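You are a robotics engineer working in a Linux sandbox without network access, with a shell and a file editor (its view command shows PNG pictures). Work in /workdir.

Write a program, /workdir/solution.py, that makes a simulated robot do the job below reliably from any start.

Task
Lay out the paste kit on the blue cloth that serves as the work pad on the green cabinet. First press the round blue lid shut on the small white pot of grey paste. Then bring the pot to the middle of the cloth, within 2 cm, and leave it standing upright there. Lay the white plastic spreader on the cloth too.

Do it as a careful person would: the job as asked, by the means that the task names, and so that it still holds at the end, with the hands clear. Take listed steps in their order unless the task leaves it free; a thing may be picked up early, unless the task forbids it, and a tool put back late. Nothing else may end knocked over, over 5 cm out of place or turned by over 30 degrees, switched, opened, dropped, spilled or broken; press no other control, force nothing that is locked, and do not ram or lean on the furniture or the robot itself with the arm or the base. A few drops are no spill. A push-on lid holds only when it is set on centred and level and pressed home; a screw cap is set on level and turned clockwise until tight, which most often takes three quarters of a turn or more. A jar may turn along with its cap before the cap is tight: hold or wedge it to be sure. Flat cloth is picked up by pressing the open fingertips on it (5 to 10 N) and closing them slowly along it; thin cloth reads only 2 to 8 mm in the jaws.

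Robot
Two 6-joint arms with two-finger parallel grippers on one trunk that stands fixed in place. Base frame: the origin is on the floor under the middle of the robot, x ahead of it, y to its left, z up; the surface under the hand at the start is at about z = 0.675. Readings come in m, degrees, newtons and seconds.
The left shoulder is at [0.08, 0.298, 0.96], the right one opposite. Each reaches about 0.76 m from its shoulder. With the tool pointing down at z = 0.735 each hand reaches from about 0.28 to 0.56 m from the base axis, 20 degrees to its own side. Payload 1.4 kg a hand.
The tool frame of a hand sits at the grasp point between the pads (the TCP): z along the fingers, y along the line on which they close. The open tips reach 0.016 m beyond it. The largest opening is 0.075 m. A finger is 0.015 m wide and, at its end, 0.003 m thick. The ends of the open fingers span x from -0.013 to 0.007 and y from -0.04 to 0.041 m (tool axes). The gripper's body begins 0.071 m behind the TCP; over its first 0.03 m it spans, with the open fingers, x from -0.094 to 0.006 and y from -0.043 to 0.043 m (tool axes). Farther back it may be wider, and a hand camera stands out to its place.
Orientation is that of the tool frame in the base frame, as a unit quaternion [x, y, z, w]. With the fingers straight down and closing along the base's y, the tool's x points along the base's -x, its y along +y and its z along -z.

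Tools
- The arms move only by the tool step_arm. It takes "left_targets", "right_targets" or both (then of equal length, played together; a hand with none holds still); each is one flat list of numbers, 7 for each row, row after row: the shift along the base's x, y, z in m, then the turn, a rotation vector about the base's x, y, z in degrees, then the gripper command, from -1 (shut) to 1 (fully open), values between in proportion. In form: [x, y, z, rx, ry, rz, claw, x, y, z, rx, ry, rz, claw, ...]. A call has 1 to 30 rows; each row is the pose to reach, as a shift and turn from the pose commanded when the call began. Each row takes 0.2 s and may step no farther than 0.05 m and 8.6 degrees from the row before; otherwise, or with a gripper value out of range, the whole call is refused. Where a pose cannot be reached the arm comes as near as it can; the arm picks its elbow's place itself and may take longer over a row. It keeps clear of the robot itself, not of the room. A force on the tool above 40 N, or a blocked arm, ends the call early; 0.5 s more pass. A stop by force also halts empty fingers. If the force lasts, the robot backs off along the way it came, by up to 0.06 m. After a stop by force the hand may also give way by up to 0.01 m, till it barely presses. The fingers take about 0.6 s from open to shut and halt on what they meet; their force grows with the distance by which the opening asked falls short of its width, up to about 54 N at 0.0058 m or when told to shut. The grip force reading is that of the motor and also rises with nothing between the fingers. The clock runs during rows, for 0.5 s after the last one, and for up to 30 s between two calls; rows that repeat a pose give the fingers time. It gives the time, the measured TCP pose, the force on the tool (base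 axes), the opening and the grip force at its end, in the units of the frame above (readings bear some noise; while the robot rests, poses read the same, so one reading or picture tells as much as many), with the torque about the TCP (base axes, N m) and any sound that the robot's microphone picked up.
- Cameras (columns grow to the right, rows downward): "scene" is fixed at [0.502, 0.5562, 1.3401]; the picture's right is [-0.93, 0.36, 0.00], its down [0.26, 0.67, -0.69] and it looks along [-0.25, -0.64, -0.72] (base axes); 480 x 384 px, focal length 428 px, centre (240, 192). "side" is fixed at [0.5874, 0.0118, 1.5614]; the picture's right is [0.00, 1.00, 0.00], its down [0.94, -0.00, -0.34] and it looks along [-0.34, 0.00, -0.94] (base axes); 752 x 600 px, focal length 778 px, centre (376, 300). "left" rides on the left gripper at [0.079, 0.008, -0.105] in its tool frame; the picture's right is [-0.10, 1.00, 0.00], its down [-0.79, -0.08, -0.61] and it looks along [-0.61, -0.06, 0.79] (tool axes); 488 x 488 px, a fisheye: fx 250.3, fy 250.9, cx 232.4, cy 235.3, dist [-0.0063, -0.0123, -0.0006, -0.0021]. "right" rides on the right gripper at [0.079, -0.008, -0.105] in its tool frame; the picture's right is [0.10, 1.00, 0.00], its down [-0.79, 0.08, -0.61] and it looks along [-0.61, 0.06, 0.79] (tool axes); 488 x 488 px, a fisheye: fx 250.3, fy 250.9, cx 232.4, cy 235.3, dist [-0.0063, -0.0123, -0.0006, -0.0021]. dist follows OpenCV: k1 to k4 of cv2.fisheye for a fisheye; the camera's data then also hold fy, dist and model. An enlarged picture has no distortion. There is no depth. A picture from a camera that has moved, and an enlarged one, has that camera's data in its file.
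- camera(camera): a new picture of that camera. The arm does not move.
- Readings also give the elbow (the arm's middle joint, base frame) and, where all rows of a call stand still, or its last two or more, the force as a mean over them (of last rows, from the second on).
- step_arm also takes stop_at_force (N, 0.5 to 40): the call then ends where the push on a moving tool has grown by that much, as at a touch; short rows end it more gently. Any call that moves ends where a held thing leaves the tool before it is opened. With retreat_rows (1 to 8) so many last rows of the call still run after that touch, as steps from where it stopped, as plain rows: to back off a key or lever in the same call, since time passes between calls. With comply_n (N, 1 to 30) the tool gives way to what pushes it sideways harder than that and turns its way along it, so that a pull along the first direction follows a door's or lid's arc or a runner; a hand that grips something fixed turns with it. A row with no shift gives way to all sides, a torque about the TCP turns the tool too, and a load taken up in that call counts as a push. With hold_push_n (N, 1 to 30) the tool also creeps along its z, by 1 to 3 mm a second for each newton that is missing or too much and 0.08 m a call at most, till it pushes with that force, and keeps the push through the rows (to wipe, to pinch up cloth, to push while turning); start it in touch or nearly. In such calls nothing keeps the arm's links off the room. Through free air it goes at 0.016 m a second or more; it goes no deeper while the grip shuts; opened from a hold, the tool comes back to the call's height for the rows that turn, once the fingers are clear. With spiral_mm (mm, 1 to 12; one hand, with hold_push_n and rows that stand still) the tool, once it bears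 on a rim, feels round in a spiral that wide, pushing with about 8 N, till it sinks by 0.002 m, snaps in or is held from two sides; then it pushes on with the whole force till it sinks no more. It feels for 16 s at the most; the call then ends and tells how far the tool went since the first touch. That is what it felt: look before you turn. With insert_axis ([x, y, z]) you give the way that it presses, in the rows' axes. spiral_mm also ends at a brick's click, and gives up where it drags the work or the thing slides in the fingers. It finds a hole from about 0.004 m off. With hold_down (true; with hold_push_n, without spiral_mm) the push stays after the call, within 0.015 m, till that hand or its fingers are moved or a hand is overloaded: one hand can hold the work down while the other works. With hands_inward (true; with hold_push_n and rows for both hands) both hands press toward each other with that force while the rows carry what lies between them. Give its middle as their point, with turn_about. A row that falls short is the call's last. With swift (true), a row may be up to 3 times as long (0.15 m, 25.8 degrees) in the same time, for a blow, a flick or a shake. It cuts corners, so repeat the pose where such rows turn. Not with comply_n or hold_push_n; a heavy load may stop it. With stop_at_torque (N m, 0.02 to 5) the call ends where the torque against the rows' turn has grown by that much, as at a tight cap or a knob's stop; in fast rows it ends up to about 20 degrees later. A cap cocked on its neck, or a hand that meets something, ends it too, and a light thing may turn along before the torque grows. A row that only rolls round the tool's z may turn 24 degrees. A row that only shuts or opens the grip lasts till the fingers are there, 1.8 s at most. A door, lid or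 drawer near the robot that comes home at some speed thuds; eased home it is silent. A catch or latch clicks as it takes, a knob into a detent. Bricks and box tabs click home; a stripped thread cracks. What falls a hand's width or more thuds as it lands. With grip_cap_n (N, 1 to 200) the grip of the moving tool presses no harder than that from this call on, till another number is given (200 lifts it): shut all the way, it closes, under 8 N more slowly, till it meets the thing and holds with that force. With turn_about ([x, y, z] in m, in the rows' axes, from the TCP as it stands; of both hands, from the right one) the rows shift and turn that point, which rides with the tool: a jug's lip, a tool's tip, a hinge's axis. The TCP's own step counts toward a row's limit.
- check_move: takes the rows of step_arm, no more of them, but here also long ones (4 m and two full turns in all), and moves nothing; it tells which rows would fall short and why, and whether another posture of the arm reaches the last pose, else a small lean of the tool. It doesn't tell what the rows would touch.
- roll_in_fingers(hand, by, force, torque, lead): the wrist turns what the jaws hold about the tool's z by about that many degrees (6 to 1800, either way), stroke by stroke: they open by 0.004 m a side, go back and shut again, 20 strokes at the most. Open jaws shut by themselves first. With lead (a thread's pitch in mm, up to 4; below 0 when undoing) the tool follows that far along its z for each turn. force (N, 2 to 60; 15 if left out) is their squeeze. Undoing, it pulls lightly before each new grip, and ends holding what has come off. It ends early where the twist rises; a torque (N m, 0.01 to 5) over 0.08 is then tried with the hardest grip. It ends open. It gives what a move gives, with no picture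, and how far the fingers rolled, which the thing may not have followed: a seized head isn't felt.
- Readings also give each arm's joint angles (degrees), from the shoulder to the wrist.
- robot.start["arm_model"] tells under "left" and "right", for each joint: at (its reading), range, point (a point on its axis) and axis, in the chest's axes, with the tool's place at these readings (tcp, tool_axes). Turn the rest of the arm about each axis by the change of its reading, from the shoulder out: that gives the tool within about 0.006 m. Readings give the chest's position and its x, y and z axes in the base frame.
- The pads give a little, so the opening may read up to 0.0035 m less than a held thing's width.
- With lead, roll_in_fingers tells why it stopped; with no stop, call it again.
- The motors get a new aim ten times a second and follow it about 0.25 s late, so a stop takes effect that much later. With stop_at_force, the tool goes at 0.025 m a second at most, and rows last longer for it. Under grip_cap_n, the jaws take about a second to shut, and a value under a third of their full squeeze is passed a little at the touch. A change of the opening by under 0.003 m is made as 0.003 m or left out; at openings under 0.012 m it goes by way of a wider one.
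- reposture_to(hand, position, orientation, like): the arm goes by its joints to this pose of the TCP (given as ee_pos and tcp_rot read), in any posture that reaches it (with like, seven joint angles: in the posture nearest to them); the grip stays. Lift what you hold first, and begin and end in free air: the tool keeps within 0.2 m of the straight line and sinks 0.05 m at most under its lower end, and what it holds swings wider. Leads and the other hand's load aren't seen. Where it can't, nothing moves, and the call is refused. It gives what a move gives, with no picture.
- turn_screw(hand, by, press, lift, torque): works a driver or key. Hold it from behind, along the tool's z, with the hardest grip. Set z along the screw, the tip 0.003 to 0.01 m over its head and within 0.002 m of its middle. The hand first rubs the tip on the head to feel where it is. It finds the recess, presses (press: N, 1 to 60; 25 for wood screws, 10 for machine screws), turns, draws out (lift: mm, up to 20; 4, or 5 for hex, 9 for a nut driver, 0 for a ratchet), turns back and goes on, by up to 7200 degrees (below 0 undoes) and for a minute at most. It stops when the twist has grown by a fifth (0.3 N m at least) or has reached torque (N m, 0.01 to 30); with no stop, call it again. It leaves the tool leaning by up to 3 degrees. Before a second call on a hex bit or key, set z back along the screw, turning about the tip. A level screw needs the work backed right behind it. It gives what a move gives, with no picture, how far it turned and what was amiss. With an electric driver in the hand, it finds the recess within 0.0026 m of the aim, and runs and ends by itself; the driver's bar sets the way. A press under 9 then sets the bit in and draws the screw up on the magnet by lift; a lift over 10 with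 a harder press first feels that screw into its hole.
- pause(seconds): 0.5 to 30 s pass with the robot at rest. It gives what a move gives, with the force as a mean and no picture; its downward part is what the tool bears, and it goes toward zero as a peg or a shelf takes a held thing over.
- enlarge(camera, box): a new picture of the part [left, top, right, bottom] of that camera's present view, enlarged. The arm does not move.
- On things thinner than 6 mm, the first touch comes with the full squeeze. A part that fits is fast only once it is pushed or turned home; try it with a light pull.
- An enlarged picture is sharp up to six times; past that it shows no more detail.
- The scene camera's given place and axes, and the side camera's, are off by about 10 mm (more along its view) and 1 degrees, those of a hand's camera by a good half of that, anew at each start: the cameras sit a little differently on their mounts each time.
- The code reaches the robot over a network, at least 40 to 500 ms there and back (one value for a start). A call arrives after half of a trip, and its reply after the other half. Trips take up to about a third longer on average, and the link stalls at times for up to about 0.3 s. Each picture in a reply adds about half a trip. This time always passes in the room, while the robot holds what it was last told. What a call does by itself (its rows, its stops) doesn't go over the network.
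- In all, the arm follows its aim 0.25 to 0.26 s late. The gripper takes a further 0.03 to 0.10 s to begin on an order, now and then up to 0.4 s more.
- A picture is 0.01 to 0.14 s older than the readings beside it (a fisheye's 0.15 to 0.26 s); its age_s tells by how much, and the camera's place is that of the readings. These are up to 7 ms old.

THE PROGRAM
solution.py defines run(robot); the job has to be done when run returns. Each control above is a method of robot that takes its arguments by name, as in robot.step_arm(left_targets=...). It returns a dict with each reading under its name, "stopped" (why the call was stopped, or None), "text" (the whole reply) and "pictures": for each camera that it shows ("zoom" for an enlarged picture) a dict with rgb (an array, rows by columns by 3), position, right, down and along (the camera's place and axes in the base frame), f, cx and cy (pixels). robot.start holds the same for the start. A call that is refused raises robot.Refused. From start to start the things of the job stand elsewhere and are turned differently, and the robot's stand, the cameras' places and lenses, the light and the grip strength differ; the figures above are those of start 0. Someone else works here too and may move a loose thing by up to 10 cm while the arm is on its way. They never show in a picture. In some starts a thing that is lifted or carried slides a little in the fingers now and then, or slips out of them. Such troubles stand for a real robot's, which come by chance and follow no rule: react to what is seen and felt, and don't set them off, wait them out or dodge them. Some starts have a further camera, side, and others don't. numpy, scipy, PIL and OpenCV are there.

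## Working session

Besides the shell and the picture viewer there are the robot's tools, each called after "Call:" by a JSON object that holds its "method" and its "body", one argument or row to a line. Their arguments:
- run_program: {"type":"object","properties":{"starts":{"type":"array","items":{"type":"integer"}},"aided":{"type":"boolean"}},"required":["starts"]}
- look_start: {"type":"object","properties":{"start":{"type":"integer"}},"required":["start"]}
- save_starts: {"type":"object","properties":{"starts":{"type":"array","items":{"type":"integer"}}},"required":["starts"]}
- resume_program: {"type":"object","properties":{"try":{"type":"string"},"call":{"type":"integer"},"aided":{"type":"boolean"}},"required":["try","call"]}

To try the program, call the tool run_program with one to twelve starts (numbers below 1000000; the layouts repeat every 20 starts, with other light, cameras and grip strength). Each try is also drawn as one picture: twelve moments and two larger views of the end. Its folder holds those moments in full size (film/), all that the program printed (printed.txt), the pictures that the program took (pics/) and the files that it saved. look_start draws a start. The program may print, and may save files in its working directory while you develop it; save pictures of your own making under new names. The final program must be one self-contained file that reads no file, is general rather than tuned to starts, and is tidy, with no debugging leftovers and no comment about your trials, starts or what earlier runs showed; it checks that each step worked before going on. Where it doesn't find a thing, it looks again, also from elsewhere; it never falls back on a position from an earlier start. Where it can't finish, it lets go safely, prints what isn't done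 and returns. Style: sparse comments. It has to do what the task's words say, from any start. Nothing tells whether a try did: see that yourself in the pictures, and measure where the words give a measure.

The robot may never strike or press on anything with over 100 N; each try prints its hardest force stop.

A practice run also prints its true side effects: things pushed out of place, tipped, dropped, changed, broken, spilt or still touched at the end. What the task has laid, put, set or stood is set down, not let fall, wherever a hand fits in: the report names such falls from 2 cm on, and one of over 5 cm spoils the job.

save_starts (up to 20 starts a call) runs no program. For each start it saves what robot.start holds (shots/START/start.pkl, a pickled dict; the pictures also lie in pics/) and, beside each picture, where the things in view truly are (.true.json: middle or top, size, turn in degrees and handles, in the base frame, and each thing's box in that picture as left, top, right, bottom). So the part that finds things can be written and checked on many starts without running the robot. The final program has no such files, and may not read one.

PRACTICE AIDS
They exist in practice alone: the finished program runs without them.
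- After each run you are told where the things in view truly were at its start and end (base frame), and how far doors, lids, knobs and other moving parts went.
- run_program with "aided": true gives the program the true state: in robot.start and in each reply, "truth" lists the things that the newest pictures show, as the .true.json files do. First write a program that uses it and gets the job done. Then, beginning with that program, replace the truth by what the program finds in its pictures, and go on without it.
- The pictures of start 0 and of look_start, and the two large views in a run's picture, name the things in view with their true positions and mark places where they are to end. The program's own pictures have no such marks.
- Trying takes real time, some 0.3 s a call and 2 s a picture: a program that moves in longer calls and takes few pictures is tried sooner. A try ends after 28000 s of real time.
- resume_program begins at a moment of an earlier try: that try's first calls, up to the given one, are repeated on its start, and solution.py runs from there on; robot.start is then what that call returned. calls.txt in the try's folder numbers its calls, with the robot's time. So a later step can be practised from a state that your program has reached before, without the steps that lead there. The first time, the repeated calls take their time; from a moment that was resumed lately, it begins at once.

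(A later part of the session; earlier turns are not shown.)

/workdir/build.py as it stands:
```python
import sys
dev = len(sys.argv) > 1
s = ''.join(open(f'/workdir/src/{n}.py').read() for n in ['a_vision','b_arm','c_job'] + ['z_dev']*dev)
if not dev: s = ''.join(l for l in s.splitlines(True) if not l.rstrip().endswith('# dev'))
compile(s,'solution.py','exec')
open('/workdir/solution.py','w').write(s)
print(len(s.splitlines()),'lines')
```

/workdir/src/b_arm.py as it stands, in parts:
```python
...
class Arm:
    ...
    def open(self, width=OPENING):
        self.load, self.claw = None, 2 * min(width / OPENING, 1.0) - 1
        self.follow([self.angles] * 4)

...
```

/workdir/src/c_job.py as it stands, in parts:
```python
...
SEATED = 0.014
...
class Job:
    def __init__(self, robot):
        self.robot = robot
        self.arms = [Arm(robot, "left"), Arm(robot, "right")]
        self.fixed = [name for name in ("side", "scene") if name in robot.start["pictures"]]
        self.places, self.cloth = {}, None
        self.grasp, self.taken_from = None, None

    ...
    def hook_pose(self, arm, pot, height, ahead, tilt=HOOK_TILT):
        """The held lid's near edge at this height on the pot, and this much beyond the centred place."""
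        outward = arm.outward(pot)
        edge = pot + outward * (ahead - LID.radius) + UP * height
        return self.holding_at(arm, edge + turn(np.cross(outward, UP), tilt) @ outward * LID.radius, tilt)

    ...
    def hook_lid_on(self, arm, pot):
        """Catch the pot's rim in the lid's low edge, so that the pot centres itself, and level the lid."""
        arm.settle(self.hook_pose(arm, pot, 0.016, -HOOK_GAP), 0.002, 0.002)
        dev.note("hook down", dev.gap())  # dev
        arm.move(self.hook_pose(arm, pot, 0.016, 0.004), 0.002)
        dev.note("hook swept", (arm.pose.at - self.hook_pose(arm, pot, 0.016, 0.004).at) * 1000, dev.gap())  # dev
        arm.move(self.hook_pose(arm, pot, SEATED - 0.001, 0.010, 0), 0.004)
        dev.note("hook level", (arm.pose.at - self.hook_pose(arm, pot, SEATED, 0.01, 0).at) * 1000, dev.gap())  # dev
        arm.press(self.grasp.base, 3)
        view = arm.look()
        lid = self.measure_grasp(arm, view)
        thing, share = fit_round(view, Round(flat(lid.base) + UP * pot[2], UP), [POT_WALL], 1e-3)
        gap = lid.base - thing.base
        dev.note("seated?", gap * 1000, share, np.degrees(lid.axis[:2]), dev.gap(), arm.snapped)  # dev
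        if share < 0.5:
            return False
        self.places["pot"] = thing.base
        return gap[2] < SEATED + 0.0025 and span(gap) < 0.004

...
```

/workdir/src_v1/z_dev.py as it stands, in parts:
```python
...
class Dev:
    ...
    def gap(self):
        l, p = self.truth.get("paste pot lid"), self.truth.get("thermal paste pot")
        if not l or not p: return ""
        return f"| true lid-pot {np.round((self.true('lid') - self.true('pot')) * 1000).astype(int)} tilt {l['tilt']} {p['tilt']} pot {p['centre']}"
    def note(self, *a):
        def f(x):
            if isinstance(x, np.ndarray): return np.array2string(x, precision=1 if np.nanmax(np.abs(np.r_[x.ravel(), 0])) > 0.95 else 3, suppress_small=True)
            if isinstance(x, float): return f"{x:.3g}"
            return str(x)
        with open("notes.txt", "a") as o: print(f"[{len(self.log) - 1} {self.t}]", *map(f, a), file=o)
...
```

```bash
cd /workdir && for d in runs/01[01]_*; do echo "== $d $(grep -m1 'tips \[' $d/notes.txt | cut -d']' -f2-3) | $(grep -m1 'measure lid' $d/notes.txt | cut -d']' -f2-3) | $(grep -m1 'pick lid' $d/notes.txt | cut -d' ' -f5) | $(grep -m1 'measure pot' $d/notes.txt | cut -d']' -f2) | down $(grep -m1 'hook down' $d/notes.txt | sed 's/.*lid-pot//;s/tilt.*//') swept $(grep -m1 'hook swept' $d/notes.txt | sed 's/.*swept//;s/| true lid-pot//;s/tilt.*//') level $(grep -m1 'hook level' $d/notes.txt | sed 's/.*level//;s/| true lid-pot//;s/tilt.*//')"; done | tr -s ' '
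```

```text
== runs/010_start13 tips [ 7.8 -2.9 -3.9] 0.711 | measure lid [ 0.1 -1.2 -1. ] [ 1.1 -0. | 33 | measure pot [ 0.5 1.7 -0.4 | down [-10 2 23] swept [-0.128 -0.223 0.86 ] [-1 0 24] level [ 0.643 -0.724 0.806] [ 0 0 15] 
== runs/010_start2 tips [-5.3 -0.1 1.4] 1.93 | measure lid [-1.1 0.7 -2.6] [ 2.2 -1.8 | 15 | measure pot [ 1.4 0.1 -3.2 | down [-11 2 23] swept [-1.2 0.3 -0.7] [-1 0 23] level [-0.1 0.5 1.9] [ 0 0 14] 
== runs/010_start3 tips [-0.3 -8.1 -5.9] 0.59 | measure lid [ 1. -0.6 -2.6] [ 1.6 -0.8 | 15 | measure pot [ 2.7 1.5 -3.1 | down [-9 0 25] swept [-0.9 0.5 -1.4] [-2 0 23] level [-0.6 -1.2 -0. ] [ 0 0 15] 
== runs/010_start4 tips [ 4.6 -2.8 -1.7] 1.52 | measure lid [-0. -1.6 -1.5] [1.1 1. | 33 | measure pot [ 1.6 3.4 -0.4 | down [-7 3 25] swept [-0.51 0.599 0.198] [-2 1 24] level [ 1.1 -0.3 0.2] [ 0 -1 15] 
== runs/010_start5 tips [ 0.2 -8.5 3.5] 0.111 | measure lid [ 2.7 -2.5 -2.5] [-0.201 -0.89 | 15 | measure pot [ 2.5 0.1 -1.1 | down [-10 2 23] swept [-0.568 0.683 -0.352] [-2 1 23] level [ 0.805 -0.562 -0.074] [ 0 0 15] 
== runs/010_start6 tips [-0.2 -1.9 -1.2] 4.24 | measure lid [ 6.9 -11.4 11.1] [-4.2 1.2 | 33 | measure pot [-2.9 -3.9 16.1 | down [-9 1 24] swept [-1.3 0.2 -0.6] [-2 1 23] level [ 0.2 0.8 -1.2] [ 1 0 18] 
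== runs/011_start10 tips [-1.2 5.4 2.7] 0.698 | measure lid [ 2.1 -4.3 0.6] [-0.244 0.367 | 27 | measure pot [ 1.7 -0.4 2.5 | down [-9 2 24] swept [-0.8 0.1 -1.4] [-2 0 22] level [-0.079 0.005 -0.66 ] [ 1 -1 15] 
== runs/011_start11 tips [ 1.4 -5.9 6. ] 0.13 | measure lid [ 4.4 -13.8 9.9] [-4.1 1.5 | 29 | measure pot [-1.2 -5.7 14. | down [-7 3 25] swept [0.734 0.132 0.725] [-1 2 25] level [-0.595 0.243 0.156] [ 1 1 21] 
== runs/011_start12 tips [ 8.7 -3.9 -2.1] 0.368 | measure lid [-2.4 -3.9 -1.6] [2.2 3.6 | 29 | measure pot [ 0.2 2.9 -0.8 | down [-9 2 23] swept [-0.6 -0. -1. ] [-2 0 22] level [ 1. -0.6 1. ] [ 0 -1 15] 
== runs/011_start14 tips [-4.4 0.4 7.3] 0.061 | measure lid [-1.9 -5. -0.9] [1.4 2.2 | 23 | measure pot [-0.7 0.2 1.1 | down [-9 2 22] swept [-1.9 -0.6 -1.1] [-2 0 22] level [ 0.16 -0.482 -0.395] [ 0 0 15] 
== runs/011_start15 tips [-0.1 -1.3 -4.7] 1.65 | measure lid [ 1. -10.1 2. ] [-0.3 3.5 | 23 | measure pot [ 3.4 -1.8 5.4 | down [-9 2 25] swept [-1.9 0.8 0. ] [-2 1 24] level [ 0.8 -1. -0.6] [ 0 0 17] 
== runs/011_start16 tips [ 7.7 2.4 -3. ] 1.57 | measure lid [-1. -4.5 2.3] [0.696 0.82 | 21 | measure pot [-0.6 2.1 3.8 | down [-9 1 26] swept [-1.3 -0.5 -2.1] [-1 0 22] level [-2.1 0.6 -1.4] [ 0 0 15] 
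== runs/011_start17 tips [ 3.1 3.4 -3.1] 0.288 | measure lid [ 3.3 -9.6 7.4] [-3.1 1.3 | 31 | measure pot [-1.2 -2. 11.6 | down [-10 3 23] swept [-0.521 0.29 -0.804] [-1 0 23] level [ 0.8 -0.8 1.2] [ 1 -1 21] 
== runs/011_start18 tips [ 1.8 -3.8 7.1] 0.835 | measure lid [-4.5 -0.9 -4.1] [2.9 1.3 | 23 | measure pot [-0.1 0.2 -5. | down [-8 1 24] swept [-0.8 1.1 -0.2] [-2 2 23] level [ 1. -0.8 1.9] [ 1 0 14] 
== runs/011_start3 tips [-0.5 -8.2 -5.6] 0.657 | measure lid [ 1. -0.9 -2.7] [ 1.7 -0.8 | 15 | measure pot [ 2.6 1.7 -2.1 | down [-9 2 23] swept [-3. -0.9 -1. ] [-1 1 23] level [-0.568 0.019 0.124] [ 0 -1 15] 
== runs/011_start4 tips [ 4.6 -2.8 -1.7] 1.52 | measure lid [-0.1 -1.5 -2.5] [1.2 0.9 | 33 | measure pot [ 1.9 3.5 -0.5 | down [-8 3 25] swept [-0.3 1.1 0.5] [-1 0 24] level [ 0.5 -1.7 0.4] [ 0 0 15] 
== runs/011_start8 tips [-4.5 4.8 -4.6] 0.265 | measure lid [ 1.4 -10.1 2.2] [-1. 1.7 | 19 | measure pot [ 0. 12.5 1.9 | down [-9 3 24] swept [-0.8 -0.3 -1. ] [-1 1 23] level [0.741 0.562 0.169] [ 1 0 19] 
== runs/011_start9 tips [-5.1 -0.2 -3.3] 0.302 | measure lid [ 1.1 -6.3 0.9] [-0. 2.6 | 15 | measure pot [1.7 1.2 3.4 | down [-8 2 25] swept [-1. 0.3 -0.9] [-2 0 23] level [-0.2 -1.7 -0. ] [ 1 0 17] 
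```

```bash
cd /workdir && cat > brief.py <<'E'
import sys,re,glob
for d in sorted(glob.glob(f'runs/{sys.argv[1]}*'),key=lambda d:(d.split('_')[0],int(d.split('start')[1]))):
    L=open(d+'/notes.txt').read().splitlines()
    c=lambda k:sum(k in l for l in L)
    pr=[l.split(']')[1].split()[1] for l in L if '] press ' in l and 'True' in l]
    print(d[5:],'t',L[-1].split(']')[0][1:],'picks',c('] pick '),'settles',c('settle'),'unw',c('unwound'),'hover',c('] hover'),'hooks',c('seated?'),'snap',pr,'grips',c('  grip '),'search',c('] search'),'spr',c('] spreader'),'surv',c('] survey'),'notips',c('tips not'),'TROUBLE',[l.split('TROUBLE')[1][:50] for l in L if 'TROUBLE' in l],[l.split('!!')[1][:90] for l in L if '!!' in l and 'snap' not in l])
E
python3 brief.py 011; grep -v "  lower" runs/011_start10/notes.txt | cut -c1-150 | sed -n 5,60p
```

```text
011_start3 t 66 102.5 picks 2 settles 8 unw 0 hover 2 hooks 1 snap ['9'] grips 2 search 3 spr 2 surv 6 notips 0 TROUBLE [] []
011_start4 t 99 149.8 picks 4 settles 13 unw 0 hover 2 hooks 1 snap ['9'] grips 3 search 4 spr 3 surv 6 notips 1 TROUBLE [] []
011_start8 t 78 134.2 picks 2 settles 11 unw 0 hover 2 hooks 1 snap ['15'] grips 2 search 4 spr 2 surv 5 notips 1 TROUBLE [] []
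011_start9 t 69 124.6 picks 2 settles 10 unw 0 hover 2 hooks 1 snap ['12'] grips 2 search 3 spr 2 surv 6 notips 1 TROUBLE [] []
011_start10 t 104 146.4 picks 5 settles 19 unw 0 hover 2 hooks 1 snap ['12'] grips 3 search 4 spr 3 surv 8 notips 0 TROUBLE [] []
011_start11 t 263 397.8 picks 9 settles 55 unw 0 hover 18 hooks 9 snap ['12'] grips 5 search 3 spr 2 surv 12 notips 0 TROUBLE [' the lid did not go home', ' the lid did not go home'] []
011_start12 t 69 104.0 picks 2 settles 10 unw 0 hover 2 hooks 1 snap ['12'] grips 2 search 3 spr 2 surv 6 notips 1 TROUBLE [] []
011_start14 t 70 108.3 picks 2 settles 9 unw 0 hover 2 hooks 1 snap ['12'] grips 2 search 3 spr 3 surv 6 notips 2 TROUBLE [] []
011_start15 t 70 104.5 picks 2 settles 11 unw 0 hover 2 hooks 1 snap ['12'] grips 2 search 3 spr 2 surv 4 notips 0 TROUBLE [] []
011_start16 t 79 114.8 picks 2 settles 15 unw 0 hover 3 hooks 1 snap ['12'] grips 2 search 3 spr 2 surv 6 notips 0 TROUBLE [] []
011_start17 t 95 157.6 picks 5 settles 14 unw 0 hover 2 hooks 1 snap ['15'] grips 3 search 3 spr 2 surv 8 notips 0 TROUBLE [] []
011_start18 t 72 115.7 picks 2 settles 13 unw 0 hover 2 hooks 1 snap ['9'] grips 2 search 3 spr 2 surv 6 notips 0 TROUBLE [] []
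[7 9.4]   measure lid [ 2.1 -4.3  0.6] [-0.244  0.367] [1.  0.7] from near [-5.2  9.7 -0.6]
[7 9.4] pick lid 27 None [  4.   -7.7 -48.4] true [  4.9  -5.  -51.3]
[8 12.3]   settle 1 [-1.6 -0.2 -0.4] [ 0.061  0.366 -0.28 ] lead [ 0.045 -0.172  0.332 -0.054 -0.167 -0.083]
[9 13.3]   settle 2 [-0.2  1.  -0.3] [ 0.1    0.272 -0.008] lead [ 0.02  -0.178  0.348 -0.244 -0.076  0.   ]
[10 13.3]   measure lid [ 2.4 -2.9  0.9] [-0.298  0.167] [1. 1.] from near [-0.6 -1.  -0.5]
[10 13.3] pick lid 27 0 [ 0.702 -0.429  0.666] true [ 1.1  1.2 -2.7]
[10 13.3] anchor lid [ 5.4 -8.3  0. ] cloth off [-0.5 -4.2  1. ]
[11 15.7]   grip 0.048
[14 19.5]   grasp [-0.47  -0.21   0.303] [ 0.087 -0.26   0.04 ] [0.837 0.837]
[14 19.5]   measure pot [ 1.7 -0.4  2.5] [-0.01  -0.011] [1.] from near [ 1.8  8.9 -1.7]
[14 19.5] hover [-9.6 -5.  -4.7] | true lid-pot [ 0  7 38] tilt 16 0 pot [0.576, 0.174, 0.685]
[15 21.2]   settle 1 [-1.8  0.7 -1.5] [0.099 0.191 0.023] lead [ 0.048 -0.091  0.332 -0.617 -0.044  0.069]
[16 22.1]   settle 2 [-1.5  0.2 -1.2] [0.1   0.191 0.023] lead [ 0.053 -0.101  0.164 -0.543 -0.066  0.082]
[17 23.1]   settle 3 [1.4 0.4 1.4] [ 0.055 -0.168  0.024] lead [ 0.031 -0.114  0.055 -0.526 -0.108  0.075]
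[18 24.1]   settle 4 [ 0.891 -0.107  0.76 ] [-0.106 -0.62  -0.01 ] lead [ 0.059 -0.077  0.155 -0.588 -0.132  0.118]
[19 24.1]   grasp [ 0.088 -0.006 -0.032] [-0.027 -0.019 -0.007] [0.837 0.837]
[19 24.1]   measure pot [ 1.2 -2.7  3. ] [-0.01  -0.009] [1. 1.] from near [ 0.5  2.4 -0.4]
[19 24.1] hover [-1.7 -2.2 -0.3] | true lid-pot [-8  4 33] tilt 17 0 pot [0.576, 0.174, 0.685]
[20 26.4]   settle 1 [-0.323 -0.238 -0.217] [-0.373 -0.143 -0.125] lead [ 0.049 -0.06   0.002 -0.159 -0.183  0.145]
[20 26.4] hook down | true lid-pot [-9  2 24] tilt 16 0 pot [0.576, 0.174, 0.685]
[21 28.4] hook swept [-0.8  0.1 -1.4] | true lid-pot [-2  0 22] tilt 16 0 pot [0.578, 0.173, 0.685]
[22 33.4] hook level [-0.079  0.005 -0.66 ] | true lid-pot [ 1 -1 15] tilt 0 0 pot [0.584, 0.172, 0.685]
[24 34.6]   grasp [-0.277  0.044  0.192] [ 0.195  0.008 -0.001] [0.848 0.848]
[24 34.6] seated? [ 0.7 -0.4 13.4] 0.938 [ 0.54  -0.327] | true lid-pot [ 0  0 14] tilt 0 0 pot [0.584, 0.172, 0.685] False
[25 36.4] press 9 False [ 1.4 -0.5  8.1] | true lid-pot [ 0  0 14] tilt 0 0 pot [0.584, 0.172, 0.685]
[26 37.6]    !! ['heard: snap'] None
[26 37.6] press 12 True [ 1.8 -0.2 10.4] | true lid-pot [ 0  0 13] tilt 0 0 pot [0.584, 0.172, 0.685]
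[29 41.4]   grasp [ 0.252 -0.089 -0.146] [-0.271  0.122  0.002] [0.837 0.837]
[29 41.4] follows? [-1.   0.4  0.6] 0.917 | true lid-pot [ 0  0 13] tilt 0 0 pot [0.584, 0.171, 0.705]
[31 46.4]   grasp [-0.381  0.4   -0.35 ] [ 0.9 -1.1 -0. ] [0.643 0.643]
[32 47.9]   settle 1 [-1.7  3.1 -6.4] [0.465 0.681 0.234] lead [ 0.01  -0.509  0.103 -0.011 -0.212  0.136]
[33 48.9]   settle 2 [-1.2  1.  -2.1] [0.239 0.262 0.   ] lead [ 0.08  -0.824  0.105 -0.106 -0.176  0.068]
[34 49.9]   settle 3 [ 1.3 -1.8  3.8] [-0.065 -0.275 -0.161] lead [ 0.078 -0.898  0.059 -0.163 -0.175  0.065]
[35 50.9]   settle 4 [ 0.2 -0.3  1.1] [-0.333  0.249  0.23 ] lead [ 0.041 -0.888  0.455 -0.447 -0.217  0.136]
[39 55.9]   eased [ 1.5 -1.4  4.6]
[42 60.3]   tips [-0.7  5.6  2.5] 0.69
[42 60.3]   measure shut pot [ 1.  -4.3  4.7] [ 0.312 -0.409] [0.893 0.893] from near [ 0.2 -1.  -4.8]
[44 65.7] survey 1 shut pot [ 8.5 -7.7  0. ] 1 true [ 9. -8. -2.]
[45 65.7] survey 2 shut pot [  7.5 -13.7   0. ] 0.267 true [ 9. -8. -2.]
[45 65.7] anchor shut pot [ 6.1 -9.4  0. ] cloth off [ 0.2 -5.3  1. ]
[47 70.0]   tips [-5.3  1.8 10.4] 0.17
[47 70.0]   measure shut pot [ 7.6 16.7  6.3] [-4.8 -1. ] [0.8 0. ] from near [ -6.6 -21.1 -11.3]
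[47 70.0] pick shut pot 15 None [  1.1  18.3 -40.9] true [  2.2   4.2 -61.9]
[48 72.7]   settle 1 [ 1.  -1.7  2.1] [ 0.071 -0.208 -0.182] lead [-0.    -0.165 -0.183  0.298 -0.053 -0.221]
[49 73.7]   settle 2 [-0.45   0.041 -0.189] [-0.083  0.223  0.166] lead [ 0.111  0.033 -0.318  0.343 -0.062 -0.196]
[50 73.7]   measure shut pot [ 0.9 16.6  7.5] [ 0.172 -0.34 ] [0.643 0.643] from near [ 0.7 -1.1 -2. ]
[50 73.7] pick shut pot 15 0 [-0.4  1.3  2.6] true [  1.3 -14.  -20.4]
[51 75.1]   settle 1 [-2.4 -1.4 -1.9] [-0.296  0.542  0.093] lead [ 0.11  -0.029 -0.257  0.272 -0.053 -0.164]
[52 76.0]   settle 2 [-1.5 -1.2 -1.4] [-0.121  0.35  -0.015] lead [ 0.115 -0.114 -0.29   0.081 -0.052 -0.117]
[53 77.1]   settle 3 [1.1 0.6 0.7] [-0.104 -0.246 -0.015] lead [ 0.146 -0.161 -0.352  0.006 -0.023 -0.104]
[54 77.1]   measure shut pot [ 1.7 16.5  9.2] [ 0.06  -0.485] [0.664 0.664] from near [-0.7  0.1 -1.7]
[54 77.1] pick shut pot 15 0 [-0.7 -0.4  1.3] true [  0.3 -15.6 -23.4]
[54 77.1] anchor shut pot [ 0.7 20.8  0. ] cloth off [ 0.9 15.6  1. ]
[55 79.6]   grip 0.0475
[58 82.1]   grasp [-1.5 -0.6 -0.9] [ 0.556  0.727 -0.   ] [0.6   0.571]
[59 83.7]   settle 1 [-0.4  1.   0.4] [0.041 0.09  0.243] lead [ 0.015 -0.396 -0.123  0.049  0.01  -0.004]
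```

```bash
cd /workdir && python3 - <<'E'
p='src/c_job.py'; s=open(p).read()
s=s.replace("self.hook_pose(arm, pot, SEATED - 0.001, 0.010, 0), 0.004)","self.hook_pose(arm, pot, SEATED - 0.006, 0.010, 0), 0.004)")
s=s.replace("""        self.places, self.cloth = {}, None
""","""        self.fixed = self.fixed[-1:]  # dev
        dev.note("cameras", list(robot.start["pictures"]))  # dev
        self.places, self.cloth = {}, None
""")
open(p,'w').write(s)
E
python3 build.py dev
```

```text
1108 lines
```

Call:
{"method": "run_program", "body": {
  "starts": [11,17,20,22,24,26,28,29,33,34,36,39],
  "aided": true
}}

```text
start 11: the program ran to its end; ended at 168 s after 105 calls; force stops 0; side effects: none; picture: runs/012_start11/film.png
truly, at the start (base frame, m): thermal paste pot middle [0.568, 0.16, 0.685], turned 49.0 degrees; microfibre cloth middle [0.501, -0.111, 0.678], its own corners [[0.336, 0.058, 0.678], [0.333, -0.265, 0.679], [0.656, -0.273, 0.678], [0.658, 0.05, 0.68]], 100% lying open; plastic paste spreader middle [0.395, 0.166, 0.678], turned -110.0 degrees; paste pot lid middle [0.49, 0.12, 0.68], turned -90.0 degrees; laptop processor middle [0.726, -0.142, 0.761], turned -90.0 degrees; top second small parts cabinet drawer middle [0.765, -0.142, 0.923], slid to 0.0 (shut 0.0, open 0.125); second second small parts cabinet drawer middle [0.765, -0.142, 0.85], slid to 0.0 (shut 0.0, open 0.125); top left small parts cabinet drawer middle [0.765, -0.045, 0.923], slid to 0.0 (shut 0.0, open 0.125); wireless card middle [0.73, -0.045, 0.761], turned -90.0 degrees; second left small parts cabinet drawer middle [0.765, -0.045, 0.85], slid to 0.0 (shut 0.0, open 0.125); top third small parts cabinet drawer middle [0.765, -0.239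, 0.923], slid to 0.0 (shut 0.0, open 0.125); second third small parts cabinet drawer middle [0.765, -0.239, 0.85], slid to 0.0 (shut 0.0, open 0.125); third second small parts cabinet drawer middle [0.765, -0.142, 0.777], slid to 0.0 (shut 0.0, open 0.125); laptop processor middle [0.766, -0.142, 0.761], turned -90.0 degrees; third left small parts cabinet drawer middle [0.765, -0.045, 0.777], slid to 0.0 (shut 0.0, open 0.125); third third small parts cabinet drawer middle [0.765, -0.239, 0.777], slid to 0.0 (shut 0.0, open 0.125)
truly, at the end (base frame, m): thermal paste pot middle [0.505, -0.109, 0.69], turned 11.0 degrees; microfibre cloth middle [0.501, -0.111, 0.678], its own corners [[0.336, 0.058, 0.678], [0.333, -0.265, 0.679], [0.656, -0.273, 0.678], [0.658, 0.05, 0.68]], 100% lying open; plastic paste spreader middle [0.526, -0.007, 0.683], turned -34.0 degrees; paste pot lid middle [0.505, -0.109, 0.698], turned -111.0 degrees; top right small parts cabinet drawer middle [0.765, -0.336, 0.923], slid to 0.0 (shut 0.0, open 0.125); top third small parts cabinet drawer middle [0.765, -0.239, 0.923], slid to 0.0 (shut 0.0, open 0.125); second right small parts cabinet drawer middle [0.765, -0.336, 0.85], slid to 0.0 (shut 0.0, open 0.125)
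truly, parts that move: top second small parts cabinet drawer slides from 0 (shut) to 125 (open) mm: 0 at the start, 0 to 0 on the way, 0 at the end; second second small parts cabinet drawer slides from 0 (shut) to 125 (open) mm: 0 at the start, 0 to 0 on the way, 0 at the end; top left small parts cabinet drawer slides from 0 (shut) to 125 (open) mm: 0 at the start, 0 to 0 on the way, 0 at the end; second left small parts cabinet drawer slides from 0 (shut) to 125 (open) mm: 0 at the start, 0 to 0 on the way, 0 at the end; top third small parts cabinet drawer slides from 0 (shut) to 125 (open) mm: 0 at the start, 0 to 0 on the way, 0 at the end; second third small parts cabinet drawer slides from 0 (shut) to 125 (open) mm: 0 at the start, 0 to 0 on the way, 0 at the end; third second small parts cabinet drawer slides from 0 (shut) to 125 (open) mm: 0 at the start, 0 to 0 on the way, 0 at the end; third left small parts cabinet drawer slides from 0 (shut) to 125 (open) mm: 0 at the start, 0 to 0 on the way, 0 at the end
Done.

start 17: the program ran to its end; ended at 155 s after 92 calls; force stops 0; side effects: none; picture: runs/012_start17/film.png
truly, at the start (base frame, m): thermal paste pot middle [0.535, 0.191, 0.685], turned 97.0 degrees; microfibre cloth middle [0.501, -0.111, 0.678], its own corners [[0.336, 0.058, 0.678], [0.333, -0.265, 0.679], [0.656, -0.273, 0.678], [0.658, 0.05, 0.68]], 100% lying open; plastic paste spreader middle [0.369, 0.153, 0.678], turned -75.0 degrees; paste pot lid middle [0.49, 0.12, 0.68], turned -90.0 degrees; laptop processor middle [0.726, -0.142, 0.761], turned -90.0 degrees; wireless card middle [0.73, -0.045, 0.761], turned -90.0 degrees; second second small parts cabinet drawer middle [0.765, -0.142,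 0.85], slid to 0.0 (shut 0.0, open 0.125); top second small parts cabinet drawer middle [0.765, -0.142, 0.923], slid to 0.0 (shut 0.0, open 0.125); second third small parts cabinet drawer middle [0.765, -0.239, 0.85], slid to 0.0 (shut 0.0, open 0.125); third second small parts cabinet drawer middle [0.765, -0.142, 0.777], slid to 0.0 (shut 0.0, open 0.125); second left small parts cabinet drawer middle [0.765, -0.045, 0.85], slid to 0.0 (shut 0.0, open 0.125); top third small parts cabinet drawer middle [0.765, -0.239, 0.923], slid to 0.0 (shut 0.0, open 0.125); top left small parts cabinet drawer middle [0.765, -0.045, 0.923], slid to 0.0 (shut 0.0, open 0.125); third third small parts cabinet drawer middle [0.765, -0.239, 0.777], slid to 0.0 (shut 0.0, open 0.125); third left small parts cabinet drawer middle [0.765, -0.045, 0.777], slid to 0.0 (shut 0.0, open 0.125); wireless card middle [0.766, -0.045, 0.761], turned -90.0 degrees
truly, at the end (base frame, m): thermal paste pot middle [0.504, -0.112, 0.69], turned 64.0 degrees; microfibre cloth middle [0.501, -0.111, 0.678], its own corners [[0.336, 0.058, 0.678], [0.333, -0.265, 0.679], [0.656, -0.273, 0.678], [0.658, 0.05, 0.68]], 100% lying open; plastic paste spreader middle [0.422, -0.107, 0.683], turned -49.0 degrees; paste pot lid middle [0.504, -0.112, 0.698], turned -113.0 degrees; top right small parts cabinet drawer middle [0.765, -0.336, 0.923], slid to 0.0 (shut 0.0, open 0.125); top third small parts cabinet drawer middle [0.765, -0.239, 0.923], slid to 0.0 (shut 0.0, open 0.125); second right small parts cabinet drawer middle [0.765, -0.336, 0.85], slid to 0.0 (shut 0.0, open 0.125)
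truly, parts that move: second second small parts cabinet drawer slides from 0 (shut) to 125 (open) mm: 0 at the start, 0 to 0 on the way, 0 at the end; top second small parts cabinet drawer slides from 0 (shut) to 125 (open) mm: 0 at the start, 0 to 0 on the way, 0 at the end; second third small parts cabinet drawer slides from 0 (shut) to 125 (open) mm: 0 at the start, 0 to 0 on the way, 0 at the end; third second small parts cabinet drawer slides from 0 (shut) to 125 (open) mm: 0 at the start, 0 to 0 on the way, 0 at the end; second left small parts cabinet drawer slides from 0 (shut) to 125 (open) mm: 0 at the start, 0 to 0 on the way, 0 at the end; top third small parts cabinet drawer slides from 0 (shut) to 125 (open) mm: 0 at the start, 0 to 0 on the way, 0 at the end; top left small parts cabinet drawer slides from 0 (shut) to 125 (open) mm: 0 at the start, 0 to 0 on the way, 0 at the end; third third small parts cabinet drawer slides from 0 (shut) to 125 (open) mm: 0 at the start, 0 to 0 on the way, 0 at the end
Done.

start 20: the program ran to its end; ended at 200 s after 128 calls; force stops 0; side effects: none; picture: runs/012_start20/film.png
truly, at the start (base frame, m): thermal paste pot middle [0.523, 0.227, 0.685], turned 37.0 degrees; microfibre cloth middle [0.451, -0.061, 0.678], its own corners [[0.286, 0.108, 0.678], [0.283, -0.215, 0.679], [0.606, -0.223, 0.678], [0.608, 0.1, 0.68]], 100% lying open; plastic paste spreader middle [0.35, 0.161, 0.678], turned 68.0 degrees; paste pot lid middle [0.44, 0.17, 0.68], turned -90.0 degrees; copper heat sink middle [0.635, 0.241, 0.68], turned -90.0 degrees; charge button middle [0.715, 0.195, 0.707], slid to -0.0 (shut 0.0, open 0.002); battery charger middle [0.747, 0.275, 0.69], turned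 -90.0 degrees; top left small parts cabinet drawer middle [0.715, 0.005, 0.923], slid to 0.0 (shut 0.0, open 0.125); wireless card middle [0.681, 0.005, 0.761], turned -90.0 degrees; top second small parts cabinet drawer middle [0.715, -0.092, 0.923], slid to 0.0 (shut 0.0, open 0.125)
truly, at the end (base frame, m): thermal paste pot middle [0.447, -0.062, 0.69], turned 9.0 degrees; microfibre cloth middle [0.451, -0.061, 0.678], its own corners [[0.286, 0.109, 0.678], [0.283, -0.215, 0.679], [0.606, -0.223, 0.678], [0.608, 0.1, 0.68]], 100% lying open; plastic paste spreader middle [0.488, 0.018, 0.683], turned 145.0 degrees; paste pot lid middle [0.447, -0.062, 0.698], turned -112.0 degrees; top right small parts cabinet drawer middle [0.715, -0.286, 0.923], slid to 0.0 (shut 0.0, open 0.125); second right small parts cabinet drawer middle [0.715, -0.286, 0.85], slid to 0.0 (shut 0.0, open 0.125); copper heat sink middle [0.635, 0.241, 0.68], turned -90.0 degrees; top third small parts cabinet drawer middle [0.715, -0.189, 0.923], slid to 0.0 (shut 0.0, open 0.125); second third small parts cabinet drawer middle [0.715, -0.189, 0.85], slid to 0.0 (shut 0.0, open 0.125); third right small parts cabinet drawer middle [0.715, -0.286, 0.777], slid to 0.0 (shut 0.0, open 0.125); third third small parts cabinet drawer middle [0.715, -0.189, 0.777], slid to 0.0 (shut 0.0, open 0.125)
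truly, parts that move: charge button slides from 0 (shut) to 2 (open) mm: -0 at the start, -0 to -0 on the way, -0 at the end; top left small parts cabinet drawer slides from 0 (shut) to 125 (open) mm: 0 at the start, 0 to 0 on the way, 0 at the end; top second small parts cabinet drawer slides from 0 (shut) to 125 (open) mm: 0 at the start, 0 to 0 on the way, 0 at the end; top right small parts cabinet drawer slides from 0 (shut) to 125 (open) mm: 0 at the start, 0 to 0 on the way, 0 at the end; second right small parts cabinet drawer slides from 0 (shut) to 125 (open) mm: 0 at the start, 0 to 0 on the way, 0 at the end; top third small parts cabinet drawer slides from 0 (shut) to 125 (open) mm: 0 at the start, 0 to 0 on the way, 0 at the end; second third small parts cabinet drawer slides from 0 (shut) to 125 (open) mm: 0 at the start, 0 to 0 on the way, 0 at the end; third right small parts cabinet drawer slides from 0 (shut) to 125 (open) mm: 0 at the start, 0 to 0 on the way, 0 at the end
Done.

start 22: the program ran to its end; ended at 148 s after 96 calls; force stops 0; side effects: none; picture: runs/012_start22/film.png
truly, at the start (base frame, m): thermal paste pot middle [0.478, 0.239, 0.685], turned -167.0 degrees; microfibre cloth middle [0.451, -0.061, 0.678], its own corners [[0.286, 0.108, 0.678], [0.283, -0.215, 0.679], [0.606, -0.223, 0.678], [0.608, 0.1, 0.68]], 100% lying open; plastic paste spreader middle [0.312, 0.257, 0.678], turned -127.0 degrees; paste pot lid middle [0.44, 0.17, 0.68], turned -90.0 degrees; laptop processor middle [0.676, -0.092, 0.761], turned -90.0 degrees; second second small parts cabinet drawer middle [0.715, -0.092, 0.85], slid to 0.0 (shut 0.0, open 0.125); top second small parts cabinet drawer middle [0.715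, -0.092, 0.923], slid to 0.0 (shut 0.0, open 0.125); wireless card middle [0.681, 0.005, 0.761], turned -90.0 degrees; second third small parts cabinet drawer middle [0.715, -0.189, 0.85], slid to 0.0 (shut 0.0, open 0.125); top third small parts cabinet drawer middle [0.715, -0.189, 0.923], slid to 0.0 (shut 0.0, open 0.125); coin cell middle [0.696, -0.203, 0.761], turned -40.0 degrees; third second small parts cabinet drawer middle [0.715, -0.092, 0.777], slid to 0.0 (shut 0.0, open 0.125); second left small parts cabinet drawer middle [0.715, 0.005, 0.85], slid to 0.0 (shut 0.0, open 0.125); laptop processor middle [0.716, -0.092, 0.761], turned -90.0 degrees; top left small parts cabinet drawer middle [0.715, 0.005, 0.923], slid to 0.0 (shut 0.0, open 0.125); third third small parts cabinet drawer middle [0.715, -0.189, 0.777], slid to 0.0 (shut 0.0, open 0.125)
truly, at the end (base frame, m): thermal paste pot middle [0.455, -0.059, 0.69], turned 158.0 degrees; microfibre cloth middle [0.451, -0.061, 0.678], its own corners [[0.287, 0.109, 0.678], [0.283, -0.215, 0.679], [0.606, -0.223, 0.678], [0.608, 0.1, 0.68]], 100% lying open; plastic paste spreader middle [0.5, 0.019, 0.683], turned 147.0 degrees; paste pot lid middle [0.455, -0.059, 0.698], turned -114.0 degrees; top right small parts cabinet drawer middle [0.715, -0.286, 0.923], slid to 0.0 (shut 0.0, open 0.125); second right small parts cabinet drawer middle [0.715, -0.286, 0.85], slid to 0.0 (shut 0.0, open 0.125); copper heat sink middle [0.635, 0.241, 0.68], turned -90.0 degrees; top third small parts cabinet drawer middle [0.715, -0.189, 0.923], slid to 0.0 (shut 0.0, open 0.125); second third small parts cabinet drawer middle [0.715, -0.189, 0.85], slid to 0.0 (shut 0.0, open 0.125); third right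 small parts cabinet drawer middle [0.715, -0.286, 0.777], slid to 0.0 (shut 0.0, open 0.125); third third small parts cabinet drawer middle [0.715, -0.189, 0.777], slid to 0.0 (shut 0.0, open 0.125)
truly, parts that move: second second small parts cabinet drawer slides from 0 (shut) to 125 (open) mm: 0 at the start, 0 to 0 on the way, 0 at the end; top second small parts cabinet drawer slides from 0 (shut) to 125 (open) mm: 0 at the start, 0 to 0 on the way, 0 at the end; second third small parts cabinet drawer slides from 0 (shut) to 125 (open) mm: 0 at the start, 0 to 0 on the way, 0 at the end; top third small parts cabinet drawer slides from 0 (shut) to 125 (open) mm: 0 at the start, 0 to 0 on the way, 0 at the end; third second small parts cabinet drawer slides from 0 (shut) to 125 (open) mm: 0 at the start, 0 to 0 on the way, 0 at the end; second left small parts cabinet drawer slides from 0 (shut) to 125 (open) mm: 0 at the start, 0 to 0 on the way, 0 at the end; top left small parts cabinet drawer slides from 0 (shut) to 125 (open) mm: 0 at the start, 0 to 0 on the way, 0 at the end; third third small parts cabinet drawer slides from 0 (shut) to 125 (open) mm: 0 at the start, 0 to 0 on the way, 0 at the end
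Done.

start 24: the program ran to its end; ended at 168 s after 88 calls; force stops 0; side effects: none; picture: runs/012_start24/film.png
truly, at the start (base frame, m): thermal paste pot middle [0.611, 0.115, 0.685], turned 58.0 degrees; microfibre cloth middle [0.551, -0.161, 0.678], its own corners [[0.386, 0.008, 0.678], [0.383, -0.315, 0.679], [0.706, -0.323, 0.678], [0.708, 0.0, 0.68]], 100% lying open; plastic paste spreader middle [0.402, 0.116, 0.678], turned -101.0 degrees; paste pot lid middle [0.54, 0.07, 0.68], turned -90.0 degrees; top second small parts cabinet drawer middle [0.815, -0.191, 0.923], slid to 0.0 (shut 0.0, open 0.125); second second small parts cabinet drawer middle [0.815, -0.191, 0.85], slid to 0.0 (shut 0.0, open 0.125); wireless card middle [0.78, -0.094, 0.761], turned -90.0 degrees; top third small parts cabinet drawer middle [0.815, -0.288, 0.923], slid to 0.0 (shut 0.0, open 0.125); top left small parts cabinet drawer middle [0.815, -0.094, 0.923], slid to 0.0 (shut 0.0, open 0.125); second third small parts cabinet drawer middle [0.815, -0.288, 0.85], slid to 0.0 (shut 0.0, open 0.125)
truly, at the end (base frame, m): thermal paste pot middle [0.552, -0.151, 0.69], turned 31.0 degrees; microfibre cloth middle [0.55, -0.161, 0.678], its own corners [[0.386, 0.009, 0.678], [0.383, -0.315, 0.679], [0.706, -0.323, 0.678], [0.708, 0.0, 0.68]], 100% lying open; plastic paste spreader middle [0.461, -0.095, 0.683], turned -43.0 degrees; paste pot lid middle [0.552, -0.151, 0.698], turned -112.0 degrees
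truly, parts that move: top second small parts cabinet drawer slides from 0 (shut) to 125 (open) mm: 0 at the start, 0 to 0 on the way, 0 at the end; second second small parts cabinet drawer slides from 0 (shut) to 125 (open) mm: 0 at the start, 0 to 0 on the way, 0 at the end; top third small parts cabinet drawer slides from 0 (shut) to 125 (open) mm: 0 at the start, 0 to 0 on the way, 0 at the end; top left small parts cabinet drawer slides from 0 (shut) to 125 (open) mm: 0 at the start, 0 to 0 on the way, 0 at the end; second third small parts cabinet drawer slides from 0 (shut) to 125 (open) mm: 0 at the start, 0 to 0 on the way, 0 at the end; charge button slides from 0 (shut) to 2 (open) mm: -0 at the start, -0 to -0 on the way, -0 at the end; third left small parts cabinet drawer slides from 0 (shut) to 125 (open) mm: 0 at the start, 0 to 0 on the way, 0 at the end; bottom left small parts cabinet drawer slides from 0 (shut) to 125 (open) mm: 0 at the start, 0 to 0 on the way, 0 at the end
Done.

start 26: the program ran to its end; ended at 193 s after 145 calls; force stops 0; side effects: none; picture: runs/012_start26/film.png
truly, at the start (base frame, m): thermal paste pot middle [0.62, 0.179, 0.685], turned -65.0 degrees; microfibre cloth middle [0.551, -0.111, 0.678], its own corners [[0.386, 0.058, 0.678], [0.383, -0.265, 0.679], [0.706, -0.273, 0.678], [0.708, 0.05, 0.68]], 100% lying open; plastic paste spreader middle [0.418, 0.17, 0.678], turned -101.0 degrees; paste pot lid middle [0.54, 0.12, 0.68], turned -90.0 degrees; laptop processor middle [0.776, -0.142, 0.761], turned -90.0 degrees; top second small parts cabinet drawer middle [0.815, -0.142, 0.923], slid to 0.0 (shut 0.0, open 0.125); wireless card middle [0.78, -0.045, 0.761], turned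 -90.0 degrees; second second small parts cabinet drawer middle [0.815, -0.142, 0.85], slid to 0.0 (shut 0.0, open 0.125)
truly, at the end (base frame, m): thermal paste pot middle [0.555, -0.109, 0.69], turned -84.0 degrees; microfibre cloth middle [0.55, -0.111, 0.678], its own corners [[0.386, 0.059, 0.678], [0.383, -0.265, 0.679], [0.707, -0.273, 0.678], [0.704, 0.051, 0.68]], 100% lying open; plastic paste spreader middle [0.525, 0.008, 0.683], turned -24.0 degrees; paste pot lid middle [0.555, -0.109, 0.698], turned -109.0 degrees
truly, parts that move: top second small parts cabinet drawer slides from 0 (shut) to 125 (open) mm: 0 at the start, 0 to 0 on the way, 0 at the end; second second small parts cabinet drawer slides from 0 (shut) to 125 (open) mm: 0 at the start, 0 to 0 on the way, 0 at the end; bottom left small parts cabinet drawer slides from 0 (shut) to 125 (open) mm: 0 at the start, 0 to 0 on the way, 0 at the end; third left small parts cabinet drawer slides from 0 (shut) to 125 (open) mm: 0 at the start, 0 to 0 on the way, 0 at the end; second left small parts cabinet drawer slides from 0 (shut) to 125 (open) mm: 0 at the start, 0 to 0 on the way, 0 at the end; top left small parts cabinet drawer slides from 0 (shut) to 125 (open) mm: 0 at the start, 0 to 0 on the way, 0 at the end; charge button slides from 0 (shut) to 2 (open) mm: -0 at the start, -0 to -0 on the way, -0 at the end; bottom second small parts cabinet drawer slides from 0 (shut) to 125 (open) mm: 0 at the start, 0 to 0 on the way, 0 at the end
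Trouble: the hand did not get to the lid
Trouble: the hand did not get to the lid
Done.

start 28: the program ran to its end; ended at 115 s after 67 calls; force stops 0; side effects: none; picture: runs/012_start28/film.png
truly, at the start (base frame, m): thermal paste pot middle [0.479, 0.209, 0.685], turned 46.0 degrees; microfibre cloth middle [0.451, -0.111, 0.678], its own corners [[0.286, 0.058, 0.678], [0.283, -0.265, 0.679], [0.606, -0.273, 0.678], [0.608, 0.05, 0.68]], 100% lying open; plastic paste spreader middle [0.348, 0.164, 0.678], turned 78.0 degrees; paste pot lid middle [0.44, 0.12, 0.68], turned -90.0 degrees; top second small parts cabinet drawer middle [0.715, -0.142, 0.923], slid to 0.0 (shut 0.0, open 0.125); laptop processor middle [0.676, -0.142, 0.761], turned -90.0 degrees; top left small parts cabinet drawer middle [0.715, -0.045, 0.923], slid to 0.0 (shut 0.0, open 0.125); second second small parts cabinet drawer middle [0.715, -0.142, 0.85], slid to 0.0 (shut 0.0, open 0.125); second left small parts cabinet drawer middle [0.715, -0.045, 0.85], slid to 0.0 (shut 0.0, open 0.125); top third small parts cabinet drawer middle [0.715, -0.239, 0.923], slid to 0.0 (shut 0.0, open 0.125); second third small parts cabinet drawer middle [0.715, -0.239, 0.85], slid to 0.0 (shut 0.0, open 0.125); third second small parts cabinet drawer middle [0.715, -0.142, 0.777], slid to 0.0 (shut 0.0, open 0.125); third left small parts cabinet drawer middle [0.715, -0.045, 0.777], slid to 0.0 (shut 0.0, open 0.125); laptop processor middle [0.716, -0.142, 0.761], turned -90.0 degrees; wireless card middle [0.716, -0.045, 0.761], turned -90.0 degrees; third third small parts cabinet drawer middle [0.715, -0.239, 0.777], slid to 0.0 (shut 0.0, open 0.125)
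truly, at the end (base frame, m): thermal paste pot middle [0.457, -0.117, 0.69], turned 9.0 degrees; microfibre cloth middle [0.451, -0.111, 0.678], its own corners [[0.286, 0.058, 0.678], [0.283, -0.265, 0.679], [0.606, -0.273, 0.678], [0.608, 0.05, 0.68]], 100% lying open; plastic paste spreader middle [0.503, -0.044, 0.683], turned 142.0 degrees; paste pot lid middle [0.457, -0.117, 0.698], turned -111.0 degrees; top right small parts cabinet drawer middle [0.715, -0.336, 0.923], slid to 0.0 (shut 0.0, open 0.125); second right small parts cabinet drawer middle [0.715, -0.336, 0.85], slid to 0.0 (shut 0.0, open 0.125); second third small parts cabinet drawer middle [0.715, -0.239, 0.85], slid to 0.0 (shut 0.0, open 0.125); third right small parts cabinet drawer middle [0.715, -0.336, 0.777], slid to 0.0 (shut 0.0, open 0.125); copper heat sink middle [0.635, 0.191, 0.68], turned -90.0 degrees; third third small parts cabinet drawer middle [0.715, -0.239, 0.777], slid to 0.0 (shut 0.0, open 0.125); top second small parts cabinet drawer middle [0.715, -0.142, 0.923], slid to 0.0 (shut 0.0, open 0.125); second second small parts cabinet drawer middle [0.715, -0.142, 0.85], slid to 0.0 (shut 0.0, open 0.125)
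truly, parts that move: top second small parts cabinet drawer slides from 0 (shut) to 125 (open) mm: 0 at the start, 0 to 0 on the way, 0 at the end; top left small parts cabinet drawer slides from 0 (shut) to 125 (open) mm: 0 at the start, 0 to 0 on the way, 0 at the end; second second small parts cabinet drawer slides from 0 (shut) to 125 (open) mm: 0 at the start, 0 to 0 on the way, 0 at the end; second left small parts cabinet drawer slides from 0 (shut) to 125 (open) mm: 0 at the start, 0 to 0 on the way, 0 at the end; top third small parts cabinet drawer slides from 0 (shut) to 125 (open) mm: 0 at the start, 0 to 0 on the way, 0 at the end; second third small parts cabinet drawer slides from 0 (shut) to 125 (open) mm: 0 at the start, 0 to 0 on the way, 0 at the end; third second small parts cabinet drawer slides from 0 (shut) to 125 (open) mm: 0 at the start, 0 to 0 on the way, 0 at the end; third left small parts cabinet drawer slides from 0 (shut) to 125 (open) mm: 0 at the start, 0 to 0 on the way, 0 at the end
Done.

start 29: the program ran to its end; ended at 203 s after 125 calls; force stops 0; side effects: none; picture: runs/012_start29/film.png
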